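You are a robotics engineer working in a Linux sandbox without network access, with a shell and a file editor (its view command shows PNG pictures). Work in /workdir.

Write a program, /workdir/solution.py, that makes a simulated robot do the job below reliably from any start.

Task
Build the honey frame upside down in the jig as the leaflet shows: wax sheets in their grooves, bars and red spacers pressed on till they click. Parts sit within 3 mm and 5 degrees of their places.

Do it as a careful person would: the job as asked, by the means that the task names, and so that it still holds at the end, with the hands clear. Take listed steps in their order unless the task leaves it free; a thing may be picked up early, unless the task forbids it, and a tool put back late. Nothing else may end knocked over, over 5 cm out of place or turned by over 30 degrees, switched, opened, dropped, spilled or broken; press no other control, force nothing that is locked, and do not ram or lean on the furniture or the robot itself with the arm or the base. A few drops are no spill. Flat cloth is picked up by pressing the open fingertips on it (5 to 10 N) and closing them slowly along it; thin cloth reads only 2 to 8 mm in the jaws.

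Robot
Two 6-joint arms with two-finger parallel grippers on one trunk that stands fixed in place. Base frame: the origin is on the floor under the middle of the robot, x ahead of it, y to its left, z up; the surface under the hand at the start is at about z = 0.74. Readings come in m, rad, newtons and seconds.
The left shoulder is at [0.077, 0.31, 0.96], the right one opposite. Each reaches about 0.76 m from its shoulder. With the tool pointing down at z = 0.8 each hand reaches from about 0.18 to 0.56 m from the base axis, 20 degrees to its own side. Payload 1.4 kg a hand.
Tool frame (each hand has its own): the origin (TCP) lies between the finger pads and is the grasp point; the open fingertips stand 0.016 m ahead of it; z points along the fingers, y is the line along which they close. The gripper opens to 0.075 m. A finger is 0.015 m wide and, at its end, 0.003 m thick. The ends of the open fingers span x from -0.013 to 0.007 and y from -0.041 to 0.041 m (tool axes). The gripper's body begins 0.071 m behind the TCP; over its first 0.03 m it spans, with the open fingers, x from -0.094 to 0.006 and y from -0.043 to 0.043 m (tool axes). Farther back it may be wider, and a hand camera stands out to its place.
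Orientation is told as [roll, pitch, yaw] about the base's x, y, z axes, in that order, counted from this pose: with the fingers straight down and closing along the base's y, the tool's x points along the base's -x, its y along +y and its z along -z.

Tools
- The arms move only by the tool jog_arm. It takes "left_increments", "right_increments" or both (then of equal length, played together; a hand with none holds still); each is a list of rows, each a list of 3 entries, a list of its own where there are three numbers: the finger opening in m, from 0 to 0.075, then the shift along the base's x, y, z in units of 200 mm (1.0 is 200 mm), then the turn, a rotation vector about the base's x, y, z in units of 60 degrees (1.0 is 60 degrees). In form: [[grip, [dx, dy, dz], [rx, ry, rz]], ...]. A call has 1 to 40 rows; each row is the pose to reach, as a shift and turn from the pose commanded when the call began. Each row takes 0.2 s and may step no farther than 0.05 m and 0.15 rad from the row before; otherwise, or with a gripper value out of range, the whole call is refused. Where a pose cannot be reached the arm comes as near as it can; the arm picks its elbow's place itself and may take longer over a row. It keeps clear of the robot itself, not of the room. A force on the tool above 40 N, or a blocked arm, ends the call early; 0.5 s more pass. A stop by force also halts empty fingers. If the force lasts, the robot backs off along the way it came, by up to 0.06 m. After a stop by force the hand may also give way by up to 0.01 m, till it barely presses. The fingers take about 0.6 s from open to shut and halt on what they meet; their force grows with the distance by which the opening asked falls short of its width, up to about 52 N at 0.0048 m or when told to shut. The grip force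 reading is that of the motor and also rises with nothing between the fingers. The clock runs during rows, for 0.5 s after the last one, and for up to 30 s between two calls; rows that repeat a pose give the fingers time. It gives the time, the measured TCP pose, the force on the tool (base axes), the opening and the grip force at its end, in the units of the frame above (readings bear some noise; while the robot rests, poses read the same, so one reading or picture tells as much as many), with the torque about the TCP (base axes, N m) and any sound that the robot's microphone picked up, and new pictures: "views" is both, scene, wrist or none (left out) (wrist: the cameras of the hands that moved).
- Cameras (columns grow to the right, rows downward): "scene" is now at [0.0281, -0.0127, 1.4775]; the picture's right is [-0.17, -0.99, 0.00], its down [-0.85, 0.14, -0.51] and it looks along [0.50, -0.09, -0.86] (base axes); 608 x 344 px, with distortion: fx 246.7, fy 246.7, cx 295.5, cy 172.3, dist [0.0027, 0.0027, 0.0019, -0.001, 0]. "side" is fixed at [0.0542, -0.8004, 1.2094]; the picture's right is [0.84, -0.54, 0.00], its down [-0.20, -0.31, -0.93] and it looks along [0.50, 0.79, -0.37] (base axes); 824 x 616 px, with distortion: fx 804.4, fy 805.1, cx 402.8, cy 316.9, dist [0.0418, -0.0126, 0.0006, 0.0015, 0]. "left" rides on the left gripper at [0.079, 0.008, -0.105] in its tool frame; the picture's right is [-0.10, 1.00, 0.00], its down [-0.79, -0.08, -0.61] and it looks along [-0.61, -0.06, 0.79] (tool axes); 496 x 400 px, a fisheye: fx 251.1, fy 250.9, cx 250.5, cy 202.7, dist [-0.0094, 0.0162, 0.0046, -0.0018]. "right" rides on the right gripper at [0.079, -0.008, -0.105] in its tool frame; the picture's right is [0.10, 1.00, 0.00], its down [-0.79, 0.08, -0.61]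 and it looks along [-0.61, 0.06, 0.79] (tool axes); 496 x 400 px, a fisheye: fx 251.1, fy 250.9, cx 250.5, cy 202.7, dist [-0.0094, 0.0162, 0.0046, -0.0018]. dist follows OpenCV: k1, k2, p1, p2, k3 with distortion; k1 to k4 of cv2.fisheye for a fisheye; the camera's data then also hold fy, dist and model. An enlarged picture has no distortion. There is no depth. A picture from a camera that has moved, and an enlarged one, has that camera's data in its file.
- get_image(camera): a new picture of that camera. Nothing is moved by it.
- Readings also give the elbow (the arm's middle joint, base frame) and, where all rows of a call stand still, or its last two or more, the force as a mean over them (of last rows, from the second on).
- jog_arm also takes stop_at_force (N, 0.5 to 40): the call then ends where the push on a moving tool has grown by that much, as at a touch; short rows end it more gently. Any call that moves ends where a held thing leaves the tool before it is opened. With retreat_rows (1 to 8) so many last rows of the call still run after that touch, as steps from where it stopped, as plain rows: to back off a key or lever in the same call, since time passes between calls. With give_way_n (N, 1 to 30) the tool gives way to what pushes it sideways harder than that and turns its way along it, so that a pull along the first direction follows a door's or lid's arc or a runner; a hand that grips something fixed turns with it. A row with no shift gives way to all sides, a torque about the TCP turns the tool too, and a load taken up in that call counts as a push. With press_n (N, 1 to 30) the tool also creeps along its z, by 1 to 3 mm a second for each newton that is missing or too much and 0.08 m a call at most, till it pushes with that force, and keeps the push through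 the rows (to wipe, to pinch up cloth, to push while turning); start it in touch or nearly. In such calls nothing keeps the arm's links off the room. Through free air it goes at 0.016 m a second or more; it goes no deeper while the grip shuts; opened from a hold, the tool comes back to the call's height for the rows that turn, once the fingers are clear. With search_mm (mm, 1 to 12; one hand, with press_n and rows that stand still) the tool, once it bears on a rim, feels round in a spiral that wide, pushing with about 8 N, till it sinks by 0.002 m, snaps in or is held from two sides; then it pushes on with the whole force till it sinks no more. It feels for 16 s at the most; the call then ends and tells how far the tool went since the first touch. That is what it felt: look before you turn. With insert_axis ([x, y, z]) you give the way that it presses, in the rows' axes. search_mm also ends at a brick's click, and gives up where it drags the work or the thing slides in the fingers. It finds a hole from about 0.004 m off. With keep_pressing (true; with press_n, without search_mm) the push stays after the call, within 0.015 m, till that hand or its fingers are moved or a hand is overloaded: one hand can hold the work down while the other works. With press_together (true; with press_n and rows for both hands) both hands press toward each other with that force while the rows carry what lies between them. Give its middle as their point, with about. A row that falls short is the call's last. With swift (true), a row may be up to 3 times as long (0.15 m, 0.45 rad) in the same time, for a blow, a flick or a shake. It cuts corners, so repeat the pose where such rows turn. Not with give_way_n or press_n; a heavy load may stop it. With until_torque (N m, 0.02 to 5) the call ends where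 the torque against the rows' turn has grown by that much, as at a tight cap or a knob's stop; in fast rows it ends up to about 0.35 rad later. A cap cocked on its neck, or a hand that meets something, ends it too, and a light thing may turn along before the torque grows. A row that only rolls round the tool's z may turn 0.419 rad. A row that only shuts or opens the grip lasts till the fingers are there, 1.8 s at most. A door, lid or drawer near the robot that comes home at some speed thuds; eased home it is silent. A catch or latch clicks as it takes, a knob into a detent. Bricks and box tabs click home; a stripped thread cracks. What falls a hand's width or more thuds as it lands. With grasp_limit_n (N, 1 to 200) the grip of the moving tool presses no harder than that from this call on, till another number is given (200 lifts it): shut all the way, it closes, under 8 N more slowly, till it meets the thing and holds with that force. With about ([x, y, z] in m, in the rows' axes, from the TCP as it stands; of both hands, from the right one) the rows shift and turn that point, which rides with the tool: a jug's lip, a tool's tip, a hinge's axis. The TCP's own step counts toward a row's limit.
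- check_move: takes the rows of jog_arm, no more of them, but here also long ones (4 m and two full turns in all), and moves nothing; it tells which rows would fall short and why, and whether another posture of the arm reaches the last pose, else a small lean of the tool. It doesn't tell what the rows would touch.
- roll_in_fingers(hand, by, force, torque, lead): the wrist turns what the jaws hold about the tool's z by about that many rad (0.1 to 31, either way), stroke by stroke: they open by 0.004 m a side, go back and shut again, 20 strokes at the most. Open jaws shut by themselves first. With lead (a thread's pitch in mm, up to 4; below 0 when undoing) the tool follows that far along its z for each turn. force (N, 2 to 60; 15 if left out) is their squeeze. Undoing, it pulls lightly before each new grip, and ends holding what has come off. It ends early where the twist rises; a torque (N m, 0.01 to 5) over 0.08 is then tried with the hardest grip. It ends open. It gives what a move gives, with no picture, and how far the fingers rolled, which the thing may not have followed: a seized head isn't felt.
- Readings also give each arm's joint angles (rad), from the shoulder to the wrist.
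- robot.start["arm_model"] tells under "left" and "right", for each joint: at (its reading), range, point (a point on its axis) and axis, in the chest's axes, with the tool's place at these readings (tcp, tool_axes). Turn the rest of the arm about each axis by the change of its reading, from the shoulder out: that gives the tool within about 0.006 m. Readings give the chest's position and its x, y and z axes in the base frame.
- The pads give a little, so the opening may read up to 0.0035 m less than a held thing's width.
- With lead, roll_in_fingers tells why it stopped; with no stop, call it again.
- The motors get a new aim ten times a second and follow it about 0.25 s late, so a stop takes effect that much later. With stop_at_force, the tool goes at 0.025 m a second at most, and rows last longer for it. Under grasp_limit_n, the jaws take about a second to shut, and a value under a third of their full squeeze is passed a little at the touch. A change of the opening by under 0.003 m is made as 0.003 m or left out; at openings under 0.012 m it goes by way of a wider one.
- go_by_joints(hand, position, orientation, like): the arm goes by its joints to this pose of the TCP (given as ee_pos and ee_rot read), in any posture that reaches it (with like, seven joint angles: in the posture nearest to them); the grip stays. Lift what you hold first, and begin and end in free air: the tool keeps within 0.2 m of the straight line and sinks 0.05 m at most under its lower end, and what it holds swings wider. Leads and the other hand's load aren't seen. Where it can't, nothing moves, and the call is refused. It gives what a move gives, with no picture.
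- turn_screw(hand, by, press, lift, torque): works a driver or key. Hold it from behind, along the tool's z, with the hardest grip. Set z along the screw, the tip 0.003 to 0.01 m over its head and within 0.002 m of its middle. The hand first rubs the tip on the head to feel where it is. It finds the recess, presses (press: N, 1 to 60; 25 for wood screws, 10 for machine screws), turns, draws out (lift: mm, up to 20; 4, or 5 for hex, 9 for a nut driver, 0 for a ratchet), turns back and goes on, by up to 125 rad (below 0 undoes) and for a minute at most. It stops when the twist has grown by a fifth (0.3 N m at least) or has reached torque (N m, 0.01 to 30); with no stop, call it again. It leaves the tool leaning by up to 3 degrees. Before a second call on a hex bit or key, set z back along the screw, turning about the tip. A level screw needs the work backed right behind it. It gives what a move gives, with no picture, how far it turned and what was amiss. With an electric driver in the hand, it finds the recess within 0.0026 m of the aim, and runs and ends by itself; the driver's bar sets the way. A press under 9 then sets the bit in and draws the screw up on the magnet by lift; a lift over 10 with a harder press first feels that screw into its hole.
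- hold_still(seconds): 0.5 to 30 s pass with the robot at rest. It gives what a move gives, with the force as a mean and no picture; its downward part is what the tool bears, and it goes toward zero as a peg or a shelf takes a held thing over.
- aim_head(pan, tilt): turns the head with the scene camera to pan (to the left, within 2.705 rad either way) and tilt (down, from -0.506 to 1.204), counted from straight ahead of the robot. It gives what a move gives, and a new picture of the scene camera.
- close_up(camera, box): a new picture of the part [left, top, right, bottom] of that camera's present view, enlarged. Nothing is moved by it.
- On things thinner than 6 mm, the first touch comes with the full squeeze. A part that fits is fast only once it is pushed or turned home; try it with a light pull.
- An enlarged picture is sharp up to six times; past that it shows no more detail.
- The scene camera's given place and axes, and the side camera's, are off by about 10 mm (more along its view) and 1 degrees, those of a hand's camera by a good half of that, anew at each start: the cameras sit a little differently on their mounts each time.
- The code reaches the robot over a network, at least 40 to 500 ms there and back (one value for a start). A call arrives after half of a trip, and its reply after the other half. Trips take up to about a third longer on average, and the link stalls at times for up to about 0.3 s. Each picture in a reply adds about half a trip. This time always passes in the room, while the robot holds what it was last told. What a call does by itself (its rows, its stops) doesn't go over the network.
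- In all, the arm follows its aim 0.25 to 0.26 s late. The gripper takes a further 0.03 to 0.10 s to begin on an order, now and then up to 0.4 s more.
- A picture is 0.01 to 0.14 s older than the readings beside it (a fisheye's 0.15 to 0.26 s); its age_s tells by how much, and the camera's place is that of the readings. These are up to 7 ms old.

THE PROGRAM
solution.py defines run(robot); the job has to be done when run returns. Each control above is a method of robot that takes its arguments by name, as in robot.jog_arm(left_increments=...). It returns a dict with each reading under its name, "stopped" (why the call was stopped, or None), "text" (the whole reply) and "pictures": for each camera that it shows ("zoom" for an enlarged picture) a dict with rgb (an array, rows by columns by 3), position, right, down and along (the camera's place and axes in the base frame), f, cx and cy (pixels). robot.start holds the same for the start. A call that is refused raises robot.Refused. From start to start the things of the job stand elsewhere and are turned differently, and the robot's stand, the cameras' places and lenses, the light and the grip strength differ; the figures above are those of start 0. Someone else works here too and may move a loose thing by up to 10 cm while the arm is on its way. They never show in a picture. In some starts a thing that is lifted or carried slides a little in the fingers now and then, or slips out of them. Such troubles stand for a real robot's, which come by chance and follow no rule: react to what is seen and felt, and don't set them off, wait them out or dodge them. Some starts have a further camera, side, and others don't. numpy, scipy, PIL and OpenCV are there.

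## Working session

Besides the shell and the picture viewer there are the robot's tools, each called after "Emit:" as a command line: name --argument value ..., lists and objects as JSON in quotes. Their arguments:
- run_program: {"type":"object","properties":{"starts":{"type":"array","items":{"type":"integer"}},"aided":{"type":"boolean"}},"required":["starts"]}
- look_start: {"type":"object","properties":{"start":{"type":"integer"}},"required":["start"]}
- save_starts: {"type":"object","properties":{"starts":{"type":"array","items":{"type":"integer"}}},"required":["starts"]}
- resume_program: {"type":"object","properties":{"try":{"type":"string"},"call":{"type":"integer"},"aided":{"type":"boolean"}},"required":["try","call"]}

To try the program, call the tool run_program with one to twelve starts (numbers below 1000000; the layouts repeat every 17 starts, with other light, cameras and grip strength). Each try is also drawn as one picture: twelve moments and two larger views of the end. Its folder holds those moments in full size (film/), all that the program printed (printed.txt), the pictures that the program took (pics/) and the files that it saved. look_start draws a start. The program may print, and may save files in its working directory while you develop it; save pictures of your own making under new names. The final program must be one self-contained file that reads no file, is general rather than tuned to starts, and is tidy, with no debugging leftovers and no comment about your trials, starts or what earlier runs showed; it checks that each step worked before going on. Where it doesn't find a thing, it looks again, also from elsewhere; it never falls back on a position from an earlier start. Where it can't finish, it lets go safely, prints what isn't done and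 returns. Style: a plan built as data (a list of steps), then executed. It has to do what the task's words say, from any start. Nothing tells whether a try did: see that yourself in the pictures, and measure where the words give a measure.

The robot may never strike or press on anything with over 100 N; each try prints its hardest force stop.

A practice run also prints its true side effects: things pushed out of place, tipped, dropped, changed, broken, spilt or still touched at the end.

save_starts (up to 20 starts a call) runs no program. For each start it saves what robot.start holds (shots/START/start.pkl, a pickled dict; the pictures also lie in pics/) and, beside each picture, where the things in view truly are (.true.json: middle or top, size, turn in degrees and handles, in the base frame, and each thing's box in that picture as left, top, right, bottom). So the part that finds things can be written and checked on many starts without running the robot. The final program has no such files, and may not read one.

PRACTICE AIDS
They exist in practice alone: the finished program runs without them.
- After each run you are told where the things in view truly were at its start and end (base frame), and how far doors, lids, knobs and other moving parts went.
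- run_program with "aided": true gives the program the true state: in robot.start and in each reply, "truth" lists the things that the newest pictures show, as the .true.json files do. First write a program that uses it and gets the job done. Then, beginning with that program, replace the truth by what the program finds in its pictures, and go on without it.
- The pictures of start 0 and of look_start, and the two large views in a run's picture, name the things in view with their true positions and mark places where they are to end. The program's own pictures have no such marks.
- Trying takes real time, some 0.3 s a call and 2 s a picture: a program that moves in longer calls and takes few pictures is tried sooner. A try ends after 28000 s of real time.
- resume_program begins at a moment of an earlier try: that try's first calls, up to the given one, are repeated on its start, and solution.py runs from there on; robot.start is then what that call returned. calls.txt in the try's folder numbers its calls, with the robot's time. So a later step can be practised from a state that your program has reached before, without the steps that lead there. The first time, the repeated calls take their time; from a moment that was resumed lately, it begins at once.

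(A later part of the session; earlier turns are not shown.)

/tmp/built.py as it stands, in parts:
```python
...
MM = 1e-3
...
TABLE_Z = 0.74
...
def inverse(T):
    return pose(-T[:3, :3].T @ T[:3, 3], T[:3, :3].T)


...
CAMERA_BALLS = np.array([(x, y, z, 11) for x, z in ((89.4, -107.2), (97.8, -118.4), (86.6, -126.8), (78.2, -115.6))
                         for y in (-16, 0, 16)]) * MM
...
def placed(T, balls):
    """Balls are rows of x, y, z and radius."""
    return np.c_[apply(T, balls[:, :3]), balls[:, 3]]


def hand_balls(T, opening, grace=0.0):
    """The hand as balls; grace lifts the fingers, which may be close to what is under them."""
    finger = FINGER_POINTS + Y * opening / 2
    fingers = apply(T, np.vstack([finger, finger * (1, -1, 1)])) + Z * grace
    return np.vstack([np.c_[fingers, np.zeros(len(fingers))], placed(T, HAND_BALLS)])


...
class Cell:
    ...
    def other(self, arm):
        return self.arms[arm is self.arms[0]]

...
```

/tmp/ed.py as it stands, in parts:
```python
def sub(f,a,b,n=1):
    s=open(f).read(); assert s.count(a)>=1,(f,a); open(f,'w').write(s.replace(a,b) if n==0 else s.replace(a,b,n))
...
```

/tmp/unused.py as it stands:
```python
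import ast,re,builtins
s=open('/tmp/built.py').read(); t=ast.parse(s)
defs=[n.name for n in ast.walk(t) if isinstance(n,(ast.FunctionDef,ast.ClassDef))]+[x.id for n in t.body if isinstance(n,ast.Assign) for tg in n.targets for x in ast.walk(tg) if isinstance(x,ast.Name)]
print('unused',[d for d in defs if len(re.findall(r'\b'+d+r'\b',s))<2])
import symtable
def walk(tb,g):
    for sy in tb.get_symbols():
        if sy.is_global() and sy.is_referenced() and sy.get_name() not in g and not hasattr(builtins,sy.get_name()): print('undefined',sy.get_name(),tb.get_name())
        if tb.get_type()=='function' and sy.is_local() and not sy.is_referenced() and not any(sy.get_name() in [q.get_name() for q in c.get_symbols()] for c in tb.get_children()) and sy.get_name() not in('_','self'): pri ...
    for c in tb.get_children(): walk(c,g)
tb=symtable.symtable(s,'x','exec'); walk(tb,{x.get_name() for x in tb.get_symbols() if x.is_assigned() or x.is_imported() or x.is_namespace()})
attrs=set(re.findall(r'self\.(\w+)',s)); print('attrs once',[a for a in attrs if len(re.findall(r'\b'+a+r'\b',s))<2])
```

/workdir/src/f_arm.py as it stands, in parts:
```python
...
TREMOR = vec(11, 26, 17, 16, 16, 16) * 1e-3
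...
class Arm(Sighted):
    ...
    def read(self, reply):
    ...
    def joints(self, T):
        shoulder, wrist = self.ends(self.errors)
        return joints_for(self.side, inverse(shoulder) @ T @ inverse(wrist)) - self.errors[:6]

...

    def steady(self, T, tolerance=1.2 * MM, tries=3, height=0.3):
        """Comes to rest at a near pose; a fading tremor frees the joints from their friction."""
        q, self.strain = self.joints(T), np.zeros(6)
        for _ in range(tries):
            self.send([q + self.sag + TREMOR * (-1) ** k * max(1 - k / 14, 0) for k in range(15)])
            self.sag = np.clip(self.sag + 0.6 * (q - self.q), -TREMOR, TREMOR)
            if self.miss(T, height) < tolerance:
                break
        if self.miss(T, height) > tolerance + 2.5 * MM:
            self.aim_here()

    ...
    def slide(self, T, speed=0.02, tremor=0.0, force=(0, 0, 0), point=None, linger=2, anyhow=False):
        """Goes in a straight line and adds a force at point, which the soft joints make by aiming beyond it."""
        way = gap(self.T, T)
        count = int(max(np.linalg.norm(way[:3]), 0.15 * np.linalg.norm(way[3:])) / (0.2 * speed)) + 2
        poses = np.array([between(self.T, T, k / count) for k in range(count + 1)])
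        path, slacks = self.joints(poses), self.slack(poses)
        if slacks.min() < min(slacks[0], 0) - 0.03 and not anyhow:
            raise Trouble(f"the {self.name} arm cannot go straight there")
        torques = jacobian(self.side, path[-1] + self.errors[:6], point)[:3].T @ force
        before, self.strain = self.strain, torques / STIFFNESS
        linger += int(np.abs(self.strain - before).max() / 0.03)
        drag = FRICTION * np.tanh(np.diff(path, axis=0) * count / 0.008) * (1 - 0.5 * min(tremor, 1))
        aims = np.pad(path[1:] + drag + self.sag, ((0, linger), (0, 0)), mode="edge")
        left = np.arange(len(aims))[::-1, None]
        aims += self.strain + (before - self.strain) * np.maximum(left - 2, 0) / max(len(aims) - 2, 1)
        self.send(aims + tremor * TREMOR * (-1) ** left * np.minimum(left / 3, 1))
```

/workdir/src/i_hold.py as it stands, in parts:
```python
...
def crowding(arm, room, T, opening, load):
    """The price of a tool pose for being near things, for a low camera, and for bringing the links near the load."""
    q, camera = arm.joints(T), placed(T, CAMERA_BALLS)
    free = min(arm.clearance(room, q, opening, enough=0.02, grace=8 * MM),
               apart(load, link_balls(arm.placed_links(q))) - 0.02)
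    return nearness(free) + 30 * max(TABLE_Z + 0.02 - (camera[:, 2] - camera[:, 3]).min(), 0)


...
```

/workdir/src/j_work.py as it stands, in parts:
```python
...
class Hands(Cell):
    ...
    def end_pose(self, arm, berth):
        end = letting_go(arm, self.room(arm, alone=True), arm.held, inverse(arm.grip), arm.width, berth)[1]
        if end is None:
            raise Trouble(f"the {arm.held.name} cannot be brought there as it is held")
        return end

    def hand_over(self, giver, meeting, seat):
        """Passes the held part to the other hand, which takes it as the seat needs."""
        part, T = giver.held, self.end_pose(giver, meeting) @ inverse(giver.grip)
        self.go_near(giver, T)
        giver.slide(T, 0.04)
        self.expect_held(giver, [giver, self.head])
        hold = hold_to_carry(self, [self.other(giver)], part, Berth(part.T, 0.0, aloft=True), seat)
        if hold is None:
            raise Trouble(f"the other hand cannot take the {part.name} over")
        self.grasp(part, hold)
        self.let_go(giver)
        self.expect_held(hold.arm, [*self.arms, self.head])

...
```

```bash
cd /workdir && cat src/h_cell.py
```

```text
# ---------------------------------------------------------------- the workplace as the robot knows it

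TRUNK = Body("trunk", [box((-200, 160), (-420, 420), (0, 190), "unknown"),
                       box((-50, 50), (-60, 60), (0, 900), "unknown")], pose(Z * TABLE_Z), compact=False)
WALL = [box((-400, 600), (625, 700), (0, 900), "unknown")]
UNSEEN = Body("unseen", [box((220, 900), (-700, 700), (0, 160), "unknown")], pose(Z * TABLE_Z))
ROOMY = 0.028    # the room that a hand needs around it where it sets out or arrives by a long move


def aimed(spot, azimuths, tilts, rolls, distance):
    """Tool poses that point at spot from that distance, leaning from straight down (all angles in degrees)."""
    turns = Rotation.from_euler("ZYZ", [(a, -t, r - a) for a in azimuths for t in tilts for r in rolls], degrees=True)
    poses = np.tile(pose(spot), (len(turns), 1, 1))
    poses[:, :3, :3] = turns.as_matrix() @ DOWN
    return poses @ pose(-Z * distance)


def propped(room, part, T, half, eye):
    """Poses that look like T from the eye but lie on top of what is in the way, level or with one end down.

    half leads from the part's middle to one of its ends.
    """
    middle, poses = apply(T, part.centre), []
    ends = np.array([middle - half, middle + half])
    for shares in ((1, 1), (1, 0), (0, 1))[:1 if part.kind is RED else 3]:
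        for rise in np.arange(0, 0.07, 0.002):
            a, b = ends + (eye - ends) / (eye - ends)[:, 2:] * rise * np.c_[list(shares)]
            U = screw(np.r_[(a + b) / 2 - middle, np.cross(unit(half), unit(b - a))], middle) @ T
            if room.clearance(part.balls(U), floor=-np.inf) > -1.5 * MM:
                poses.append(U)
                break
        if poses and poses[0][2, 3] < T[2, 3] + MM:
            break
    return poses


@dataclass
class Guess:
    """One way to explain a set of pictures; the likelier counts as the greater."""
    odds: float
    strays: dict      # by how many mm cameras and parts were allowed to be off
    freedoms: dict
    ratings: dict     # how well each camera and part fits
    found: list
    poses: dict

    def __gt__(self, other):
        return self.odds > other.odds


class Cell:
    """Knows where things are, looks at them, and moves the arms between them."""

    def __init__(self, robot):
        self.robot = robot
        self.head = Head(robot)
        self.arms = [Arm(robot, "left", 1), Arm(robot, "right", -1)]
        self.bench, self.table, self.backdrop, self.parts = None, None, [UNSEEN], []

    def other(self, arm):
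        return self.arms[arm is self.arms[0]]

    def bodies(self):
        hands = [body for arm in self.arms for body in (*arm.fingers.values(), arm.palm, *arm.links)]
        return [self.bench] * (self.bench is not None) + [part for part in self.parts if not part.lost] + hands

    def room(self, arm, without=(), alone=False):
        """All that the arm has to keep clear of; if alone, an empty other arm is taken to give way."""
        other, parts = self.other(arm), [part for part in self.parts if part is not arm.held and part not in without]
        balls = None if alone and not other.held else other.bulk(other.q) + (0, 0, 0, 0.008 if other.held else 0.02)
        return Room([TRUNK] + [self.bench] * (self.bench is not None) + self.backdrop + parts, balls)

    def holder(self, part):
        return next((arm for arm in self.arms if arm.held is part), None)

    # ------------------------------------------------------------ moving

    def passable(self, arm, room, a, b, ends, margin):
        """Whether the way from posture a to b keeps clear; near the route's ends it may be as tight as they are."""
        length, done = np.abs(b - a) @ vec(0.55, 0.55, 0.45, 0.3, 0.25, 0.22) + 1e-9, 0.0
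        while done < length:
            q = a + (b - a) * done / length
            p = arm.tool(q)[:3, 3]
            need = min([margin] + [least - 3 * MM + 6 * margin * np.linalg.norm(p - end) for end, least in ends])
            free = arm.clearance(room, q, laden=True, enough=0.1)
            if free < need:
                return False
            done += max(1.3 * (free - need), 0.5 * need, 0.008)
        return True

    def route(self, arm, goal, margin):
        """Postures by way of which the arm gets to the goal clear of everything."""
        room = self.room(arm)
        nodes = [arm.q, goal]
        ends = [(arm.tool(q)[:3, 3], arm.clearance(room, q, laden=True)) for q in nodes]
        for q in nodes[:2]:
            T = arm.tool(q)
            nodes += [arm.joints(shifted(T, way * far)) for far in (0.04, 0.08, 0.14, 0.2)
                      for way in (Z, -T[:3, 2], unit(Z - X), *unit(Z + DICE.normal(size=(2, 3))))]
        for shares in DICE.dirichlet((1, 1, 0.4), 60):
            scatter = DICE.normal(size=6) * 0.25 - DICE.random() * vec(0, 0.7, 0.3, 0, 0, 0)
            nodes.append(shares @ [arm.q, goal, self.rest(arm)] + scatter)
        nodes = np.array(nodes[:2] + [q for q in nodes[2:] if min(slack(q), arm.slack(arm.tool(q))) > 0.03
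                                      and arm.clearance(room, q, laden=True) > min(margin, *(e[1] for e in ends))])
        costs, proven = cdist(nodes, nodes, w=(3, 3, 2, 1, 1, 0.5)) + 0.15, set()
        for _ in range(250):
            before = dijkstra(costs, indices=1, return_predecessors=True)[1]
            way = [0]
            while before[way[-1]] >= 0:
                way.append(before[way[-1]])
            if way[-1] != 1:
                break
            for i, j in zip(way, way[1:]):
                if (i, j) not in proven and not self.passable(arm, room, nodes[i], nodes[j], ends, margin):
                    costs[i, j] = costs[j, i] = 0
                    break
                proven.add((i, j))
            else:
                return nodes[way[1:]]
        return None

    def stand_off(self, arm, T):
        """The straight shift that takes the hand, and what it holds, from pose T to where there is most room."""
        room = self.room(arm)
        first = arm.clearance(room, arm.joints(T), laden=True, enough=ROOMY)
        ways = [Z, unit(Z - T[:3, 2]), -T[:3, 2], *unit(Z + both_ways(0.7 * X, 0.7 * Y, 3 * X, 3 * Y))]
        best = first, np.zeros(3)
        for way in ways[:1] if arm.held and room.clearance(arm.held.balls(T @ arm.grip)) < 1.5 * MM else ways:
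            toll = 0.0
            for far in np.arange(0.01, 0.17, 0.01):
                if ROOMY - toll < best[0] or arm.slack(shifted(T, way * far)) < 0.02:
                    break
                free = arm.clearance(room, arm.joints(shifted(T, way * far)), laden=True, enough=ROOMY)
                if first > 0 and free < 0.75 * first - MM:
                    break
                toll += MM + 0.1 * np.clip(0.012 - free, 0, 0.008)
                best = max(best, (free - toll, way * far), key=lambda option: option[0])
        return best[1]

    def assume(self, arm, *postures):
        """Takes the arm to the first of the postures to which there is a roomy way; tells whether it got there."""
        shift = self.stand_off(arm, arm.T)
        if shift.any():
            arm.withdraw(shift)
        for margin, goal in itertools.product((0.035, 0.025, 0.025, 0.015), postures):
            way = self.route(arm, goal, margin)
            if way is not None:
                arm.travel(way)
                return True
        return False

    def go_near(self, arm, T):
        """Takes the tool to pose T or, where that is close to things, to a straight way off from it."""
        self.make_way(arm)
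        if arm.slack(T) < 0 or not self.assume(arm, arm.joints(shifted(T, self.stand_off(arm, T)))):
            raise Trouble(f"there is no clear way for the {arm.name} arm")

    @staticmethod
    def rest(arm):
        R = turn(Z * 0.32 * arm.side) @ turn(Y * -0.25) @ DOWN
        return joints_for(arm.side, pose((0.27, 0.37 * arm.side, 1.01), R))

    def parked(self, arm):
        return np.abs(arm.q - self.rest(arm)).max() < 0.1

    def park(self, arm):
        if not arm.held and not self.parked(arm) and self.assume(arm, self.rest(arm)):
            arm.aim_here()

    def make_way(self, arm):
        self.park(self.other(arm))

    # ------------------------------------------------------------ looking

    def look(self, shots, doubts):
        """Fits the cameras and the doubted parts to the shots (camera, view); gives how well each part was found.

        Whatever fits badly may be farther off than was thought, but only if all the pictures together bear that out.
        """
        shots = [(camera, view) for camera, view in shots if view]
        for camera, view in shots:
            view.T = camera.eye()
        before = {thing: thing.T for thing in self.bodies() + [view for _, view in shots]}
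        best = self.guess(shots, doubts, before, {})
        for thing, mm in itertools.product([*self.arms, *doubts], (3, 8)):
            if best.ratings.get(thing, 1) < 0.55:
                best = max(best, self.guess(shots, doubts, before, {**best.strays, thing: mm}))
        for arm in self.arms:
            if best.ratings.get(arm.held, 1) < 0.45:
                as_taken = {**before, arm.held: arm.T @ arm.first_grip}
                best = max(best, self.guess(shots, doubts, as_taken, {**best.strays, arm.held: 3}))
        found = {part: best.ratings[part] for part in doubts if part in best.found}
        for thing, T in (best.poses if len(found) == len(doubts) else before).items():
            thing.T = T
        if len(found) < len(doubts):
            return self.look(shots, {part: doubts[part] for part in found}) if found else {}
        for camera in (self.head, *self.arms):
            if camera in best.freedoms:
                camera.learn(best.freedoms[camera])
        return found

    def guess(self, shots, doubts, before, strays):
        """One fit of all the cameras and doubted parts, in which some of them may have strayed by some mm."""
        for thing, T in before.items():
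            thing.T = T
        views, bodies, freedoms, ratings, adrift = [view for _, view in shots], self.bodies(), {}, {}, []
        known = [self.bench] + [part for part in self.parts if not (part in doubts or part.lost or self.holder(part))]
        for camera in dict.fromkeys([camera for camera, _ in shots] + [arm for arm in self.arms if arm.held]):
            own = [view for taker, view in shots if taker is camera]
            freedoms[camera] = freedom = camera.freedom(own, strays.get(camera, 0.3))
            if sum(len(group.uv) for group in edge_groups(own, known, bodies, 7.0)) > 25:
                ratings[camera] = matched(fit(own, known, bodies, [freedom]))
            if own and ratings.get(camera, 0) < 0.35:
                freedom.undo()
                adrift.append(freedom)
        for part, basis in doubts.items():
            pivot = apply(self.holder(part).T, Z * PAD) if self.holder(part) else part.middle()
            astray = self.doubt_about(part, strays.get(part, 0)) * (part in strays)
            freedoms[part] = Freedom([part], pivot, basis, astray)
            fit(views, [part], bodies, [freedoms[part]] + adrift)
        marks = [body for body in known if body is self.bench or body.seated]
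        groups = fit(views, marks + list(doubts), bodies, list(freedoms.values()), wide=False)
        ratings.update({part: agreement(groups, part) for part in doubts})
        surprise = sum(f.used @ f.used for f in freedoms.values()) / 2 + sum(2 + mm / 2 for mm in strays.values())
        found = [part for part in doubts
                 if matched([g for g in groups if g.body is part]) > (0.2 if self.holder(part) else 0.3)]
        poses = {thing: thing.T for thing in before}
        return Guess(evidence(groups) - surprise, strays, freedoms, ratings, found, poses)

    def doubt_about(self, part, mm):
        """How a part may be off, give or take some mm: it stays flat against the pads, the table or its rack."""
        if self.holder(part):
            return turned(self.holder(part).T, doubt((mm, 0.1 * mm, mm), (0.15 * mm, mm, 0.15 * mm)))
        if part.seated:
            return doubt(0.4 * mm, 0.4 * mm)
        flat = part.level() and part.height() < 0.015
        girths = np.linalg.norm(part.size * (1 - np.eye(3)), axis=1)
        return part.loose(mm) if flat else turned(part.T, doubt(mm, np.minimum(0.16 / girths, 2) * mm))

    def watch(self, part, cameras, basis):
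        """Looks at a part, at a long one also at each end, and fits its pose; rates the fit, 0 if it is not there."""
        shots = []
        for camera, spot in itertools.product(cameras, apply(part.T, part.spots)):
            if not any(taker is camera and view and view.shows(spot) for taker, view in shots):
                shots.append((camera, camera.close_up(spot, 0.1 if part.long else max(0.085, 1.3 * part.radius))))
        return self.look(shots, {part: basis}).get(part, 0)

    def sees(self, eye, points, ignoring=()):
        """The share of the points that nothing hides from eye."""
        offsets = np.atleast_2d(points) - eye
        far = cast(eye, unit(offsets), [body for body in self.bodies() if body not in ignoring])[0]
        return np.mean(far > np.linalg.norm(offsets, axis=1) - 6 * MM)

    def vantages(self, arm, points, distance, facing, afresh, stroke):
        """A few postures in which the arm's camera sees the points well; it looks along facing if it can.

        They leave room for the other arm's stroke, a list of its postures.
        """
        poses = np.vstack([aimed(np.mean(points, 0), range(-120, 121, 20), (25, 45, 60, 75), range(-120, 121, 30), far)
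                           for far in (distance, distance + 0.06)])
        qs = arm.joints(poses)
        sights, moves = unit(np.mean(points, 0) - (poses @ arm.lens)[:, :3, 3]), np.linalg.norm(qs - arm.q, axis=1)
        costs = 0.05 * moves + np.arange(len(qs)) // (len(qs) // 2) * 0.15 + 0.5 * afresh * (moves < 0.5)
        costs += DICE.random(len(qs)) * 0.1 + (0 if facing is None else 1 - np.abs(sights @ facing))
        room, own, options = self.room(arm), [*arm.carried(), *arm.links], []
        room.balls = np.vstack([room.balls] + [self.other(arm).bulk(q) + (0, 0, 0, 0.008) for q in stroke])
        for k in sorted(np.flatnonzero(arm.slack(poses) > 0.08), key=lambda k: costs[k])[:500]:
            if sum(cost < costs[k] for cost, _ in options) >= 4:
                break
            if arm.clearance(room, qs[k]) > 0.03:
                options.append((costs[k] + 1.5 * (1 - self.sees((poses[k] @ arm.lens)[:3, 3], points, own)), k))
        return [qs[k] for _, k in sorted(options)[:4]]

    def bring_eye(self, arm, points, distance, facing=None, afresh=False, stroke=()):
        """Takes a hand to where its camera sees the points well (afresh: to a new place); tells if it got there."""
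        return self.assume(arm, *self.vantages(arm, points, distance, facing, afresh, stroke))

    # ------------------------------------------------------------ getting to know the place

    def find_lens(self, arm):
        """Works out how the hand's camera sits from how it sees the fingers."""
        shots = []
        for opening in (WIDE_OPEN, 0.02):
            arm.set_opening(opening)
            hand = [Body(body.name, body.pieces, body.T) for body in arm.carried()]
            shots.append((arm.enlarged((110, 120, 390, 400)), hand))
        freedom = Freedom([view for view, _ in shots], arm.eye()[:3, 3], turned(arm.T, doubt((6, 4, 7), 0.5)))
        for reach, widths in ((70, (4, 3)), (10, (2.5, 1.5)), (7, (1.2, 0.9, 0.8))):
            groups = [group for view, hand in shots for group in edge_groups([view], hand[:2], hand)]
            for group in groups:
                group.measure(reach)
            if reach > 10:
                search(groups, [freedom], reach)
            settle(groups, [freedom], widths)
        arm.lens = inverse(arm.T) @ freedom.motion @ arm.eye()

    def table_view(self):
        """The head's picture of the whole work area."""
        self.head.whole.T = self.head.eye()
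        uv = self.head.whole.project([(x, y, TABLE_Z) for x in (0.26, 0.85) for y in both_ways(0.5)])[0]
        return self.head.enlarged(np.clip(np.r_[uv.min(0) - 8, uv.max(0) + 8], 0, np.tile(self.head.whole.size, 2)))

    def find_bench(self, view):
        """Finds the jig, if the view shows it; the racks stand beside it with their parts."""
        overhead = Overhead(view, TABLE_Z + 0.015, self.bodies())
        for x, y, yaw in overhead.patches("jig", 0.07, 0.464, np.arange(-45, 45, 3) * DEG, 3):
            bench = Body("bench", BENCH, pose((x, y, TABLE_Z), turn(Z * yaw)), compact=False)
            parts = [Part(kind, bench.T @ T) for kind, T in RACKED]
            view.T = self.head.eye()
            stand = Freedom([bench, *parts], bench.T[:3, 3], doubt((8, 8, 0), (0, 0, 2)))
            camera = self.head.freedom([view])
            groups = fit([view], [bench, *parts], [bench, *parts] + self.bodies(), [stand, camera])
            if agreement(groups, bench) > 0.25:
                self.head.learn(camera)
                self.bench, self.parts = bench, parts
                return True
        return False

    def sightings(self, part, view):
        """Lists of poses in which the part would explain a patch of its colour; a fallen bar may lean on something."""
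        rolls = (0, -30, 30) if part.long and part.tried else (0,)
        attitudes = [(roll, turn(Y * roll * DEG) @ R) for roll in rolls for R in part.kind.attitudes()]
        (width, length, height), eye = np.abs(attitudes[0][1]) @ part.size, view.T[:3, 3]
        overhead = Overhead(view, TABLE_Z + height / 2, [body for body in self.bodies() if body is not self.bench])
        room = Room([self.bench] + [other for other in self.parts if not other.lost])
        yaws = np.arange(-90, 90, 2 if part.long else 6) * DEG
        for x, y, yaw in overhead.patches(part.pieces[0].material, width + 0.2 * height, length, yaws, 4):
            spot, poses = vec(x, y, TABLE_Z + height / 2), []
            for roll, R in attitudes:
                size, R = np.abs(R) @ part.size, turn(Z * yaw) @ R
                middle = spot + (eye - spot) * (size[2] - height) / 2 / (eye - spot)[2]
                resting = propped(room, part, pose(middle - R @ part.centre, R), turn(Z * yaw) @ Y * size[1] / 2, eye)
                poses += [T for T in resting if not roll or room.clearance(part.balls(T), floor=-np.inf) < 0.01]
            if x < 0.8 and poses:
                yield poses

    def find(self, part, camera, view, likely=(), least=0.5):
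        """Looks for a part at the likely poses and at whatever is new in the view; tells whether it is found."""
        lost, part.lost, options = part.lost, True, []
        bodies = self.bodies()
        barred = part.mirages + [other.T for other in self.parts if other.kind is part.kind and not other.lost]
        for poses in itertools.chain([[T] for T in likely], self.sightings(part, view)):
            near = camera.close_up(apply(poses[0], part.centre), 0.6 * part.radius + 0.03)
            for trial in [Part(part.kind, T) for T in poses if near]:
                freedom = Freedom([trial], trial.middle(), self.doubt_about(trial, 5))
                groups = fit([near], [trial], bodies + [trial], [freedom])
                if agreement(groups, trial) > least and not any(trial.near(T, 12) for T in barred):
                    odds = evidence(groups) + 4 * (trial.T[2, 2] > 0.9) + 2 * trial.level()
                    options.append((odds, agreement(groups, trial), trial.T))
            if any(rating > 0.65 for _, rating, _ in options):
                break
        if options:
            part.T = part.nearest_twin(max(options, key=lambda option: option[0])[2])
        part.lost = lost and not options
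        return bool(options)

    def outlooks(self, spot):
        """Views of the table with their cameras: the head's, then the hands' from all round, from near the spot on."""
        yield self.head, self.table_view()
        targets = [apply(self.bench.T, (x, y, 0)) for x in (-0.1, 0.14) for y in both_ways(0.12, 0.35)]
        for target in sorted(targets, key=lambda target: np.linalg.norm(target - spot)):
            arm = self.arms[int(target[1] < 0)]
            self.make_way(arm)
            if self.bring_eye(arm, [target], 0.2):
                view = arm.enlarged((40, 10, 460, 350))
                self.look([(arm, view)], {})
                yield arm, view

    def survey(self):
        """Finds the jig and the parts, and learns how the cameras and the arms are off."""
        for arm in self.arms:
            arm.aim_here()
        for arm in self.arms:
            self.go_near(arm, pose((0.29, 0.39 * arm.side, 0.98), turn(Z * 0.3 * arm.side) @ turn(Y * 0.15) @ DOWN))
            self.find_lens(arm)
            self.park(arm)
        for pan, tilt in ((0, 0.92), (0.2, 0.8), (-0.2, 1.0)):
            self.head.aim(pan, tilt)
            view = self.table_view()
            if self.find_bench(view):
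                break
        else:
            raise Trouble("the jig is not to be seen")
        for kind in (TOP, BOTTOM, RED, RED):
            part = Part(kind, shifted(self.bench.T, -Z))
            part.lost = True
            self.parts.append(part)
            self.find(part, self.head, view)
        self.table = Overhead(view, TABLE_Z, self.bodies())
        self.backdrop = self.table.backdrop() + [Body("wall", WALL, self.bench.T)]
        bars = [part for part in self.parts if part.long and not part.lost]
        for arm in self.arms:
            for y, facing in ((0.05, None), (0.2, unit(vec(1, arm.side, -1)))):
                spot = apply(self.bench.T, (0.04, y * arm.side, 0.02))
                if self.bring_eye(arm, [spot], 0.2, facing):
                    self.look([(arm, arm.close_up(spot, 0.2))], {bar: bar.loose(2) for bar in bars})
            self.park(arm)
```

```bash
cd /workdir/src && cat > /tmp/e1.py <<'EOF'
exec(open('/tmp/ed.py').read())
sub('e_room.py','''def hand_balls(T, opening, grace=0.0):''','''def camera_height(T):
    """How high the housing of the hand's camera is above the table."""
    balls = placed(T, CAMERA_BALLS)
    return (balls[:, 2] - balls[:, 3]).min() - TABLE_Z


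def hand_balls(T, opening, grace=0.0):''')
sub('i_hold.py','''    q, camera = arm.joints(T), placed(T, CAMERA_BALLS)
''','''    q = arm.joints(T)
''')
sub('i_hold.py','''30 * max(TABLE_Z + 0.02 - (camera[:, 2] - camera[:, 3]).min(), 0)''','''100 * max(0.02 - camera_height(T), 0)''')
sub('f_arm.py','''    def steady(self, T,''','''    def swing(self, T):
        """How far the joints swing in a tremor at pose T; with a low camera they swing against each other."""
        return TREMOR * (1, 1, -1, -1, 1, 1) if camera_height(T) < 0.025 else TREMOR

    def steady(self, T,''')
sub('f_arm.py','''self.sag + TREMOR * (-1) ** k * max''','''self.sag + self.swing(T) * (-1) ** k * max''')
sub('f_arm.py','''aims + tremor * TREMOR * (-1) ** left''','''aims + tremor * self.swing(T) * (-1) ** left''')
sub('j_work.py','''        part, T = giver.held, self.end_pose(giver, meeting) @ inverse(giver.grip)
''','''        meeting.taker = meeting.taker - (0, 0, 0, 6 * MM)    # the part never lies in the fingers quite as planned
        part, T = giver.held, self.end_pose(giver, meeting) @ inverse(giver.grip)
''')
EOF
python3 /tmp/e1.py && cd /workdir && python3 tools/build.py /tmp/built.py && python3 /tmp/unused.py; cat dev/study2.py; cat /tmp/cmp.py; cat dev/hooks.py | head -80; nproc
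```

```text
2237 lines, longest 120 over 120: 0
unused ['run', '__gt__']
unused local ys along_y
unused local xs along_x
unused local ring drum
unused local side finger
unused local lengthwise finger
unused local tip finger
unused local steps __init__
unused local k __init__
unused local .0 genexpr
unused local .0 genexpr
unused local .0 genexpr
unused local .0 genexpr
unused local uv slopes
unused local g slopes
unused local .0 genexpr
unused local .0 genexpr
unused local .0 genexpr
unused local .0 genexpr
unused local .0 genexpr
unused local shifts agreement
unused local .0 genexpr
unused local inner finger_points
unused local outer finger_points
unused local .0 genexpr
unused local .0 genexpr
unused local errors mount
unused local T slopes
unused local .0 genexpr
unused local lead travel
unused local tilts aimed
unused local rolls aimed
unused local without room
unused local .0 genexpr
unused local p passable
unused local T route
unused local .0 genexpr
unused local .0 genexpr
unused local .0 genexpr
unused local .0 genexpr
unused local .0 genexpr
unused local ignoring sees
unused local .0 genexpr
unused local roll sightings
unused local .0 genexpr
unused local .0 genexpr
unused local berth reach
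unused local .0 genexpr
unused local part room_around
unused local .0 genexpr
unused local holds least_costs
unused local rise refuge
unused local room way_out
unused local .0 genexpr
unused local .0 genexpr
unused local .0 genexpr
unused local .0 genexpr
unused local .0 genexpr
unused local .0 genexpr
attrs once []
exec(open('/workdir/dev/lib.py').read())
class Fake:
    def __init__(s,k): s.start=pickle.load(open(f'/workdir/shots/{k}/start.pkl','rb'))
class Bare:
    def bare(s,p): return True
KIND={'frame spacer':RED,'grooved top bar':TOP,'side bar':SIDE,'thin bottom bar':BOTTOM,'wax foundation sheet':WAX}
def fake_cell(s):
    c=Builder(Fake(s)); W=true_world(s); c.bench=Body('bench',BENCH,W[0].T,False); c.parts=[Part(KIND[b.name],b.T) for b in W[1:]]; c.backdrop=[Body('wall',WALL,c.bench.T)]; c.table=Bare()
    return c
def desc(h,p):
    if not h: return 'NONE'
    T=p.T@h.tool; return f"{h.arm.name[0]}{h.cost:.1f}@{(apply(h.tool,Z*.01)*1e3).round().astype(int).tolist()[1:]}w{h.width*1e3:.0f}t{np.degrees(np.arccos(-T[2,2])):.0f}k{np.degrees(np.arcsin(abs(T[2,1]))):.0f}".replace(', ',',').replace('k0','')
if __name__=='__main__':
  which=eval(sys.argv[1])
  for s in map(int,sys.argv[2:]):
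    c=fake_cell(s); out=[]; t=time.time()
    for i,step in enumerate(PLAN):
        seat=c.seat(step); p=c.choose(step.kind,seat); o=''; src=Berth(p.T,.025 if p.kind in(SIDE,WAX) else .01); B=None
        try:
          for _ in range(3*(i in which)):
            if src.aloft: B,h=seat,hold_to_carry(c,[c.other(h.arm)],p,src,seat)
            else: B,h=next_leg(c,p,src,seat)
            if not h: raise Trouble
            o+=desc(h,p); p.T=B.T; src=B
            if B is seat:
                o+='s%.2f'%max(slack(h.arm.joints(seat.T@tw@h.tool)) for tw in TWINS); break
            g=gap(np.eye(4),inverse(c.bench.T)@B.T); o+=f'>({g[0]*1e3:.0f},{g[1]*1e3:.0f},{np.degrees(g[5]):.0f}{",air%.0f"%np.degrees(np.arccos(B.T[2,2])) if B.aloft else ""})'
        except Trouble: o+='NONE'
        if o: out.append(o)
        p.T=seat.T; p.seated=True
    print(s,round(c.bench.T[1,3],2),' | '.join(out),f'{time.time()-t:.0f}s',flush=True)
import sys
old={l.split()[0]:l for f in ('/tmp/s2a.txt','/tmp/s2b.txt') for l in open(f)}
for f in sys.argv[1:]:
  for b in open(f):
    a=old[b.split()[0]]; A,B=a.rsplit(' ',1)[0].split(' | '),b.rsplit(' ',1)[0].split(' | ')
    for k,(x,y) in enumerate(zip(A,B)):
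        if x!=y: print(a.split()[0],k,x,'=>',y)
# development-only instrumentation, exec'd after lib.py inside a try
import os,builtins,traceback
LOG=open('log.txt','w',buffering=1); COUNT=[0]; CLOCK=[0]; LAST=[None]; TRUTH=[None]; SAVE=[True]; GROUPS=[[]]
def note(*a): builtins.print(f'{CLOCK[0]:6.1f}',*a,file=LOG)
CELL_=[None]
def print(*a):
    if a[0]=='setback:' and CELL_[0].bench: pickle.dump(dump(CELL_[0]),open(f'setback{CLOCK[0]:.0f}.pkl','wb'))
    note('PRINT',*a)
    if a[0]!='done:': builtins.print(f'{CLOCK[0]:.0f}',*[str(x)[:110] for x in a])
SC=np.array([1e3]*3+[180/np.pi]*3)
def A(v,p=1): return np.array2string(np.asarray(v),precision=p,suppress_small=True,max_line_width=200).replace('  ',' ').replace('  ',' ').replace('[ ','[')
def snap(groups,views=None):
    views=views or list(dict.fromkeys(g.view for g in groups))
    if views:
        COUNT[0]+=1; ims=[draw(v,groups,1,1.15) for v in views]
        W=np.zeros((max(i.shape[0] for i in ims),sum(i.shape[1] for i in ims),3),np.uint8); x=0
        for i in ims: W[:i.shape[0],x:x+i.shape[1]]=i; x+=i.shape[1]
        cv2.imwrite(f'v{COUNT[0]:03d}.jpg',W[...,::-1],[1,85])
    return f'v{COUNT[0]:03d}'
def wrap(cls,name,after=None,before=None):
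    glob_=isinstance(cls,dict); f=cls[name] if glob_ else getattr(cls,name)
    def g(*a,**k):
        b=before(*a,**k) if before else None
        r=f(*a,**k)
        if after: after(r,b,*a,**k)
        return r
    if glob_: cls[name]=g
    else: setattr(cls,name,g)
def inb(cell,T): return A(gap(np.eye(4),inverse(cell.bench.T)@T)*SC)
def share(groups):
    n=sum(g.matches(1.2).max(1).sum() for g in groups); w=sum(g.worth.sum() for g in groups); return f'{n/max(w,1):.2f}/{w:.0f}'
RATED=[]
def fit_a(g,b,views,targets,*a,**k):
    FITS[0]+=1; LASTFIT[0]=(g,views,targets); c=CELL_[0]; t=targets[0]
    if len(targets)==1 and isinstance(t,Part) and t not in c.parts and agreement(g,t)>0.3: RATED.append(f"{agreement(g,t):.2f}/{evidence(g):.0f}@{(apply(inverse(c.bench.T),t.middle())*1e3).round().astype(int).tolist()}u{t.T[2,2]:.0f}".replace(' ',''))
LASTFIT=[None]; GUESSES=[]
FITS=[0]; wrap(globals(),'fit',fit_a)
def guess_a(r,b,c,*a):
    g,views,targets=LASTFIT[0]
    GUESSES.append((r.odds,g,{t:agreement(g,t) for t in targets if isinstance(t,Part)},{v:share([x for x in g if x.view is v and not (isinstance(x.body,Part) and not x.body.seated)]) for v in views},{t:share([x for x in g if x.body is t]) for t in targets},r.strays))
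wrap(Cell,'guess',guess_a)
def vdump(v): return {k_:(cv2.imencode('.png',v_)[1] if k_=='rgb' else v_) for k_,v_ in v.__dict__.items() if k_!='smooth'}
def dump(c):
    cams={}
    for cam in [c.head]+c.arms:
        d={k:v for k,v in cam.__dict__.items() if k not in('robot','reply','whole','fingers','palm','links','held')}
        d['whole']={k:v for k,v in cam.whole.__dict__.items() if k not in('smooth','rgb')}; h=getattr(cam,'held',None); d['held']=c.parts.index(h) if h in c.parts else None; cams[cam.name]=d
    return dict(cams=cams,parts=[(p.kind.name,p.T,p.seated) for p in c.parts],lost=[p.lost for p in c.parts],bench=c.bench.T,backdrop=[b.T for b in c.backdrop if b.name=='backdrop'],truth=TRUTH[0],clock=CLOCK[0])
def look_b(c,shots,doubts,**k):
    FITS[0]=0; GUESSES.clear()
    return ([cam.eye() for cam,v in shots],{p:p.T.copy() for p in doubts},time.process_time(),SAVE[0] and pickle.dumps(dict(dump(c),shots=[(cam.name,vdump(v)) for cam,v in shots if v],doubts=[(c.parts.index(p),b) for p,b in doubts.items() if p in c.parts])))
def look_a(found,b,c,shots,doubts,**k):
    t=time.process_time()-b[2]
    if not GUESSES: return
    GROUPS[:]=max(GUESSES,key=lambda g:g[0])[1:]; groups=GROUPS[0]
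    n=snap(groups,[v for cam,v in shots if v])
    s=' '.join(f"{cam.name[0]}:{GROUPS[2].get(v)} d{np.linalg.norm(gap(e,cam.eye())[:3])*1e3:.1f}" for (cam,v),e in zip(shots,b[0]) if v)
    note(n,s,*[f"| {p.name} {'' if p in found else 'NOT '}{GROUPS[1].get(p,0):.2f} {GROUPS[3].get(p)} {inb(c,p.T)} mv{np.linalg.norm(gap(T,p.T)[:3])*1e3:.1f}" for p,T in b[1].items()],f'f{FITS[0]} t{t:.1f}',*[f'stray {k.name} {v}' for k,v in GROUPS[4].items()])
    if SAVE[0]: open(f'{n}.pkl','wb').write(b[3])
wrap(Cell,'look',look_a,look_b)
wrap(Cell,'find_lens',lambda g,b,c,arm: note('lens',arm.name,A(gap(b,arm.lens)*SC)),lambda c,arm:arm.lens.copy())
wrap(Cell,'find_bench',lambda ok,b,c,v: note(snap(LASTFIT[0][0]),'bench',ok and f'{agreement(LASTFIT[0][0],c.bench):.2f}',ok and A(gap(np.eye(4),c.bench.T)*SC)))
wrap(Cell,'find',lambda ok,b,c,p,cam,view,*a,**k: note('find',p.name,cam.name,snap([],[view]) if b[2] else '',ok and inb(c,p.T),ok and truth(c,p),'|',*RATED,f't{time.process_time()-b[1]:.0f}'),lambda c,*a:(RATED.clear(),time.process_time(),c.table is not None))
def route_a(w,b,c,arm,goal,*a,**k):
    t=time.process_time()-b
    if w is None or t>2.5: note('route',arm.name,None if w is None else len(w),*a,f't{t:.1f}')
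wrap(Cell,'stand_off',lambda s,b,c,arm,T: s.any() and note('  off',arm.name[0],'start' if T is arm.T else 'goal',A(s*1e3,0),*[f'{arm.clearance(c.room(arm),arm.joints(U),laden=True)*1e3:.0f}' for U in (T,shifted(T,s))]))
wrap(Arm,'aim_here',lambda r,b,a: note('aim_here',a.name[0],A((a.q-a.aim)*1e3,0)))
wrap(Cell,'route',route_a,lambda *a,**k:time.process_time())
def read_a(r,b,arm,reply):
    CLOCK[0]=reply['clock']; LAST[0]=reply
    for line in reply['text'].split('\n'):
        if not line.startswith(('left_','right_','clock','chest','head pan','left joints','right joints','truth','picture','stops so far')) and line.strip(): note('   >>',line[:260])
wrap(Arm,'read',read_a)
def g6(a,b): return A(gap(a,b)*SC)
def st(arm): return f"w{arm.width*1e3:.1f} F{A(arm.reply.get(arm.name+'_mean force',arm.reply[arm.name+'_wrist_force']))}"
wrap(Arm,'steady',lambda r,b,a,T,*k,**kw: note('  steady',a.name[0],g6(T,a.T),f'miss{a.miss(T)*1e3:.1f}',st(a),'sag',A(a.sag*1e3,0),f'{CLOCK[0]-b:.0f}s'),lambda *a,**k:CLOCK[0])
wrap(Arm,'slide',lambda r,b,a,T,*k,**kw: (a.held and 'point' in kw) or note('  slide',a.name[0],g6(T,a.T),f'miss{a.miss(T)*1e3:.1f}',st(a),*([f'push {-k[2][2]:.0f}'] if len(k)>2 else [])))
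wrap(Arm,'travel',lambda r,b,a,qs,*k,**kw: note('  travel',a.name[0],len(qs),A(qs[-1],2),A((a.q-qs[-1])*1e3,0),st(a)))
wrap(Arm,'set_opening',lambda r,b,a,o,**kw: note('  jaws',a.name[0],f'{o*1e3:.0f}',st(a),LAST[0][a.name+'_grip_force']))
2
```

```bash
cd /workdir && (timeout 560 python3 dev/study2.py "range(9)" 0 1 2 3 4 5 6 7 8 > /tmp/s3a.txt 2>&1 &  timeout 560 python3 dev/study2.py "range(9)" 9 10 11 12 13 14 15 16 > /tmp/s3b.txt 2>&1; wait); wc -l /tmp/s3a.txt /tmp/s3b.txt; python3 /tmp/cmp.py /tmp/s3a.txt /tmp/s3b.txt; sed -n 80,200p dev/hooks.py; cat dev/drops.py
```

```text
   9 /tmp/s3a.txt
   8 /tmp/s3b.txt
  17 total
0 7 l0.4@[0,12]w37t50s0.54 => l0.5@[0,12]w37t25s0.41
1 6 r0.8@[-110,11]w10t45k6s0.48 => r0.8@[-110,11]w10t40k6s0.47
1 7 l0.8@[0,12]w37t50s0.55 => l0.8@[0,12]w37t30s0.30
3 7 l0.4@[0,12]w37t50s0.54 => l0.9@[0,12]w37t25s0.21
3 8 l0.9@[0,11]w20t50>(-90,-120,0)r0.3@[0,12]w37t35s0.48 => l3.3@[0,13]w37t50>(-90,-120,0)r0.3@[0,12]w37t35s0.48
5 7 l0.5@[0,12]w37t50s0.23 => l0.5@[0,12]w37t35s0.43
6 7 l0.4@[0,12]w37t50s0.54 => l0.9@[0,12]w37t30s0.02
7 7 l0.4@[0,12]w37t50s0.41 => l0.0@[0,9]w20t10>(-90,-60,120)l0.3@[0,12]w37t35s0.49
8 8 l0.4@[0,11]w37t45>(-90,-240,0)r0.4@[0,12]w37t30s0.47 => l0.4@[0,12]w37t45>(-90,-240,0)r0.4@[0,12]w37t30s0.47
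11 7 l1.3@[0,12]w37t50s0.53 => l1.4@[0,12]w37t35s0.18
14 7 l0.8@[0,12]w37t50s0.55 => l1.6@[0,12]w37t25s0.07
16 7 l0.4@[0,12]w37t50s0.54 => l0.7@[0,12]w37t30s0.41
wrap(Arm,'set_opening',lambda r,b,a,o,**kw: note('  jaws',a.name[0],f'{o*1e3:.0f}',st(a),LAST[0][a.name+'_grip_force']))
KINDS={'frame spacer':RED,'grooved top bar':TOP,'side bar':SIDE,'thin bottom bar':BOTTOM,'wax foundation sheet':WAX}
def truth(cell,part):
    """true pose of the thing nearest to part, in the bench frame (aided runs)"""
    th=[t for t in (TRUTH[0] or []) if KINDS.get(t['name']) is part.kind]
    if not th: return ''
    y0=round((cell.bench.T[1,3]+0.03)/0.05)*0.05-0.03; c=apply(inverse(cell.bench.T),part.middle())
    t=min(th,key=lambda t:np.linalg.norm(np.array(t['centre'])-(0.465,y0,.74)-c))
    return f"TRUE {A((np.array(t['centre'])-(0.465,y0,.74))*1e3)} yaw {t['yaw']} tilt {t['tilt']} est {A(c*1e3)}"
class Tap:
    def __init__(s,r): s._r=r; s.start=r.start; s.Refused=r.Refused; s.n=0
    def __getattr__(s,n):
        f=getattr(s._r,n)
        def g(**k):
            r=f(**k); s.n+=1
            if r.get('truth'): TRUTH[0]=r['truth']['things'] if isinstance(r['truth'],dict) else r['truth']
            return r
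        return g
def desc(h,p):
    if not h: return 'NONE'
    T=p.T@h.tool; return f"{h.arm.name[0]}{h.cost:.2f}@{(apply(h.tool,Z*.01)*1e3).round().astype(int).tolist()} w{h.width*1e3:.0f} t{np.degrees(np.arccos(-T[2,2])):.0f} k{np.degrees(np.arcsin(abs(T[2,1]))):.0f}".replace(', ',',')
def lag(a):
    g=gap(chain(a.side,a.q)[0],chain(a.side,a.aim)[0]); return f'{np.linalg.norm(g[:3]):.3f} {np.linalg.norm(g[3:]):.2f}'
wrap(Hands,'bring',lambda r,b,c,arm,T,*a,**k: note('    part',inb(c,arm.held.T),A(k['force']) if 'force' in k else '',st(arm),*(['lag',lag(arm)] if np.linalg.norm(k.get('force',0))>5 else [])))
for _n in ('grasp','lift','put','press','let_go','hand_over'):
    wrap(Hands,_n,(lambda n:lambda r,b,c,*a,**k: note('==',n,'done',f'clicks {c.clicks()}' if n=='press' else f'purchase {a[0].purchase()*1e3:.1f}' if n in('lift','put') else '',truth(c,b) if b else ''))(_n),lambda c,x,*a,**k: x if isinstance(x,Part) else x.held)
wrap(globals(),'next_leg',lambda r,b,c,p,src,seat: note('#####',p.name,'SEAT' if r[0] is seat else 'via',inb(c,r[0].T),desc(r[1],p),f't{time.process_time()-b:.1f}'),lambda *a:time.process_time())
wrap(globals(),'hold_to_press',lambda h,b,c,p,pt,poke: note('### press',p.name,A(pt*1e3),'poke'*poke,desc(h,p)))
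wrap(Cell,'__init__',lambda r,b,c,robot: CELL_.__setitem__(0,c))
_run=run
LAYOUT=[None]; SETUP=[lambda s:None]
def run(robot):
    tr=robot.start.get('truth'); tr=tr['things'] if isinstance(tr,dict) else tr
    for k in range(17 if tr else 0):
        a,b=([t['centre'] for t in th if t['name']=='grooved top bar'][0] for th in (tr,true_things(k)))
        if np.allclose(a,b,atol=0.0025): LAYOUT[0]=k
    note('layout',LAYOUT[0]); SETUP[0](LAYOUT[0])
    try: _run(Tap(robot))
    except BaseException: note(traceback.format_exc()); raise
    finally: note('END cpu',round(time.process_time()))
# practice: the hand lets a part fall on purpose, turned over
DROPS=[]; RNG=np.random.default_rng(5)
_lift=Hands.lift
def lift(c,arm,entry):
    _lift(c,arm,entry); part=arm.held
    if not DROPS or DROPS[0][0] is not part.kind: return
    kind,lo,hi=DROPS.pop(0); room=c.room(arm)
    for _ in range(20000):
        R=turn(Z*RNG.normal()*0.15)@turn(Y*RNG.uniform(-np.pi,np.pi))@TWINS[RNG.integers(2)][:3,:3] if part.long else Rotation.from_quat(RNG.normal(size=4)).as_matrix()
        if not lo<np.degrees(np.arccos(R[2,2]))<hi: continue
        m=apply(c.bench.T,(RNG.choice([RNG.uniform(-.12,-.08),RNG.uniform(.07,.09)]),RNG.uniform(-.04,.04) if part.long else RNG.uniform(-.2,.2),RNG.uniform(.05,.11)))
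        U=pose(m-R@part.centre,R)@inverse(arm.grip)
        if arm.slack(U)>0.1 and arm.clearance(room,arm.joints(U),laden=True)>0.02: break
    else: note('no drop pose'); return
    c.go_near(arm,U); arm.slide(U,0.04); note('DROPPING',inb(c,part.T)); arm.set_opening(0.07); raise Blocked('dropped on purpose')
Hands.lift=lift
def setup(k):
    global RNG; RNG=np.random.default_rng(k+SEED)
    steps,drops=CASES[k]; PLAN[:]=[PLAN[i] for i in steps]; DROPS[:]=drops
SETUP[0]=setup
_choose=Builder.choose
def choose(c,kind,seat):
    p=next((p for p in c.parts if p.kind is kind and p.tried and not p.seated),None)
    if not p: return _choose(c,kind,seat)
    if p.lost: c.seek(p,seat)
    return p
Builder.choose=choose
```

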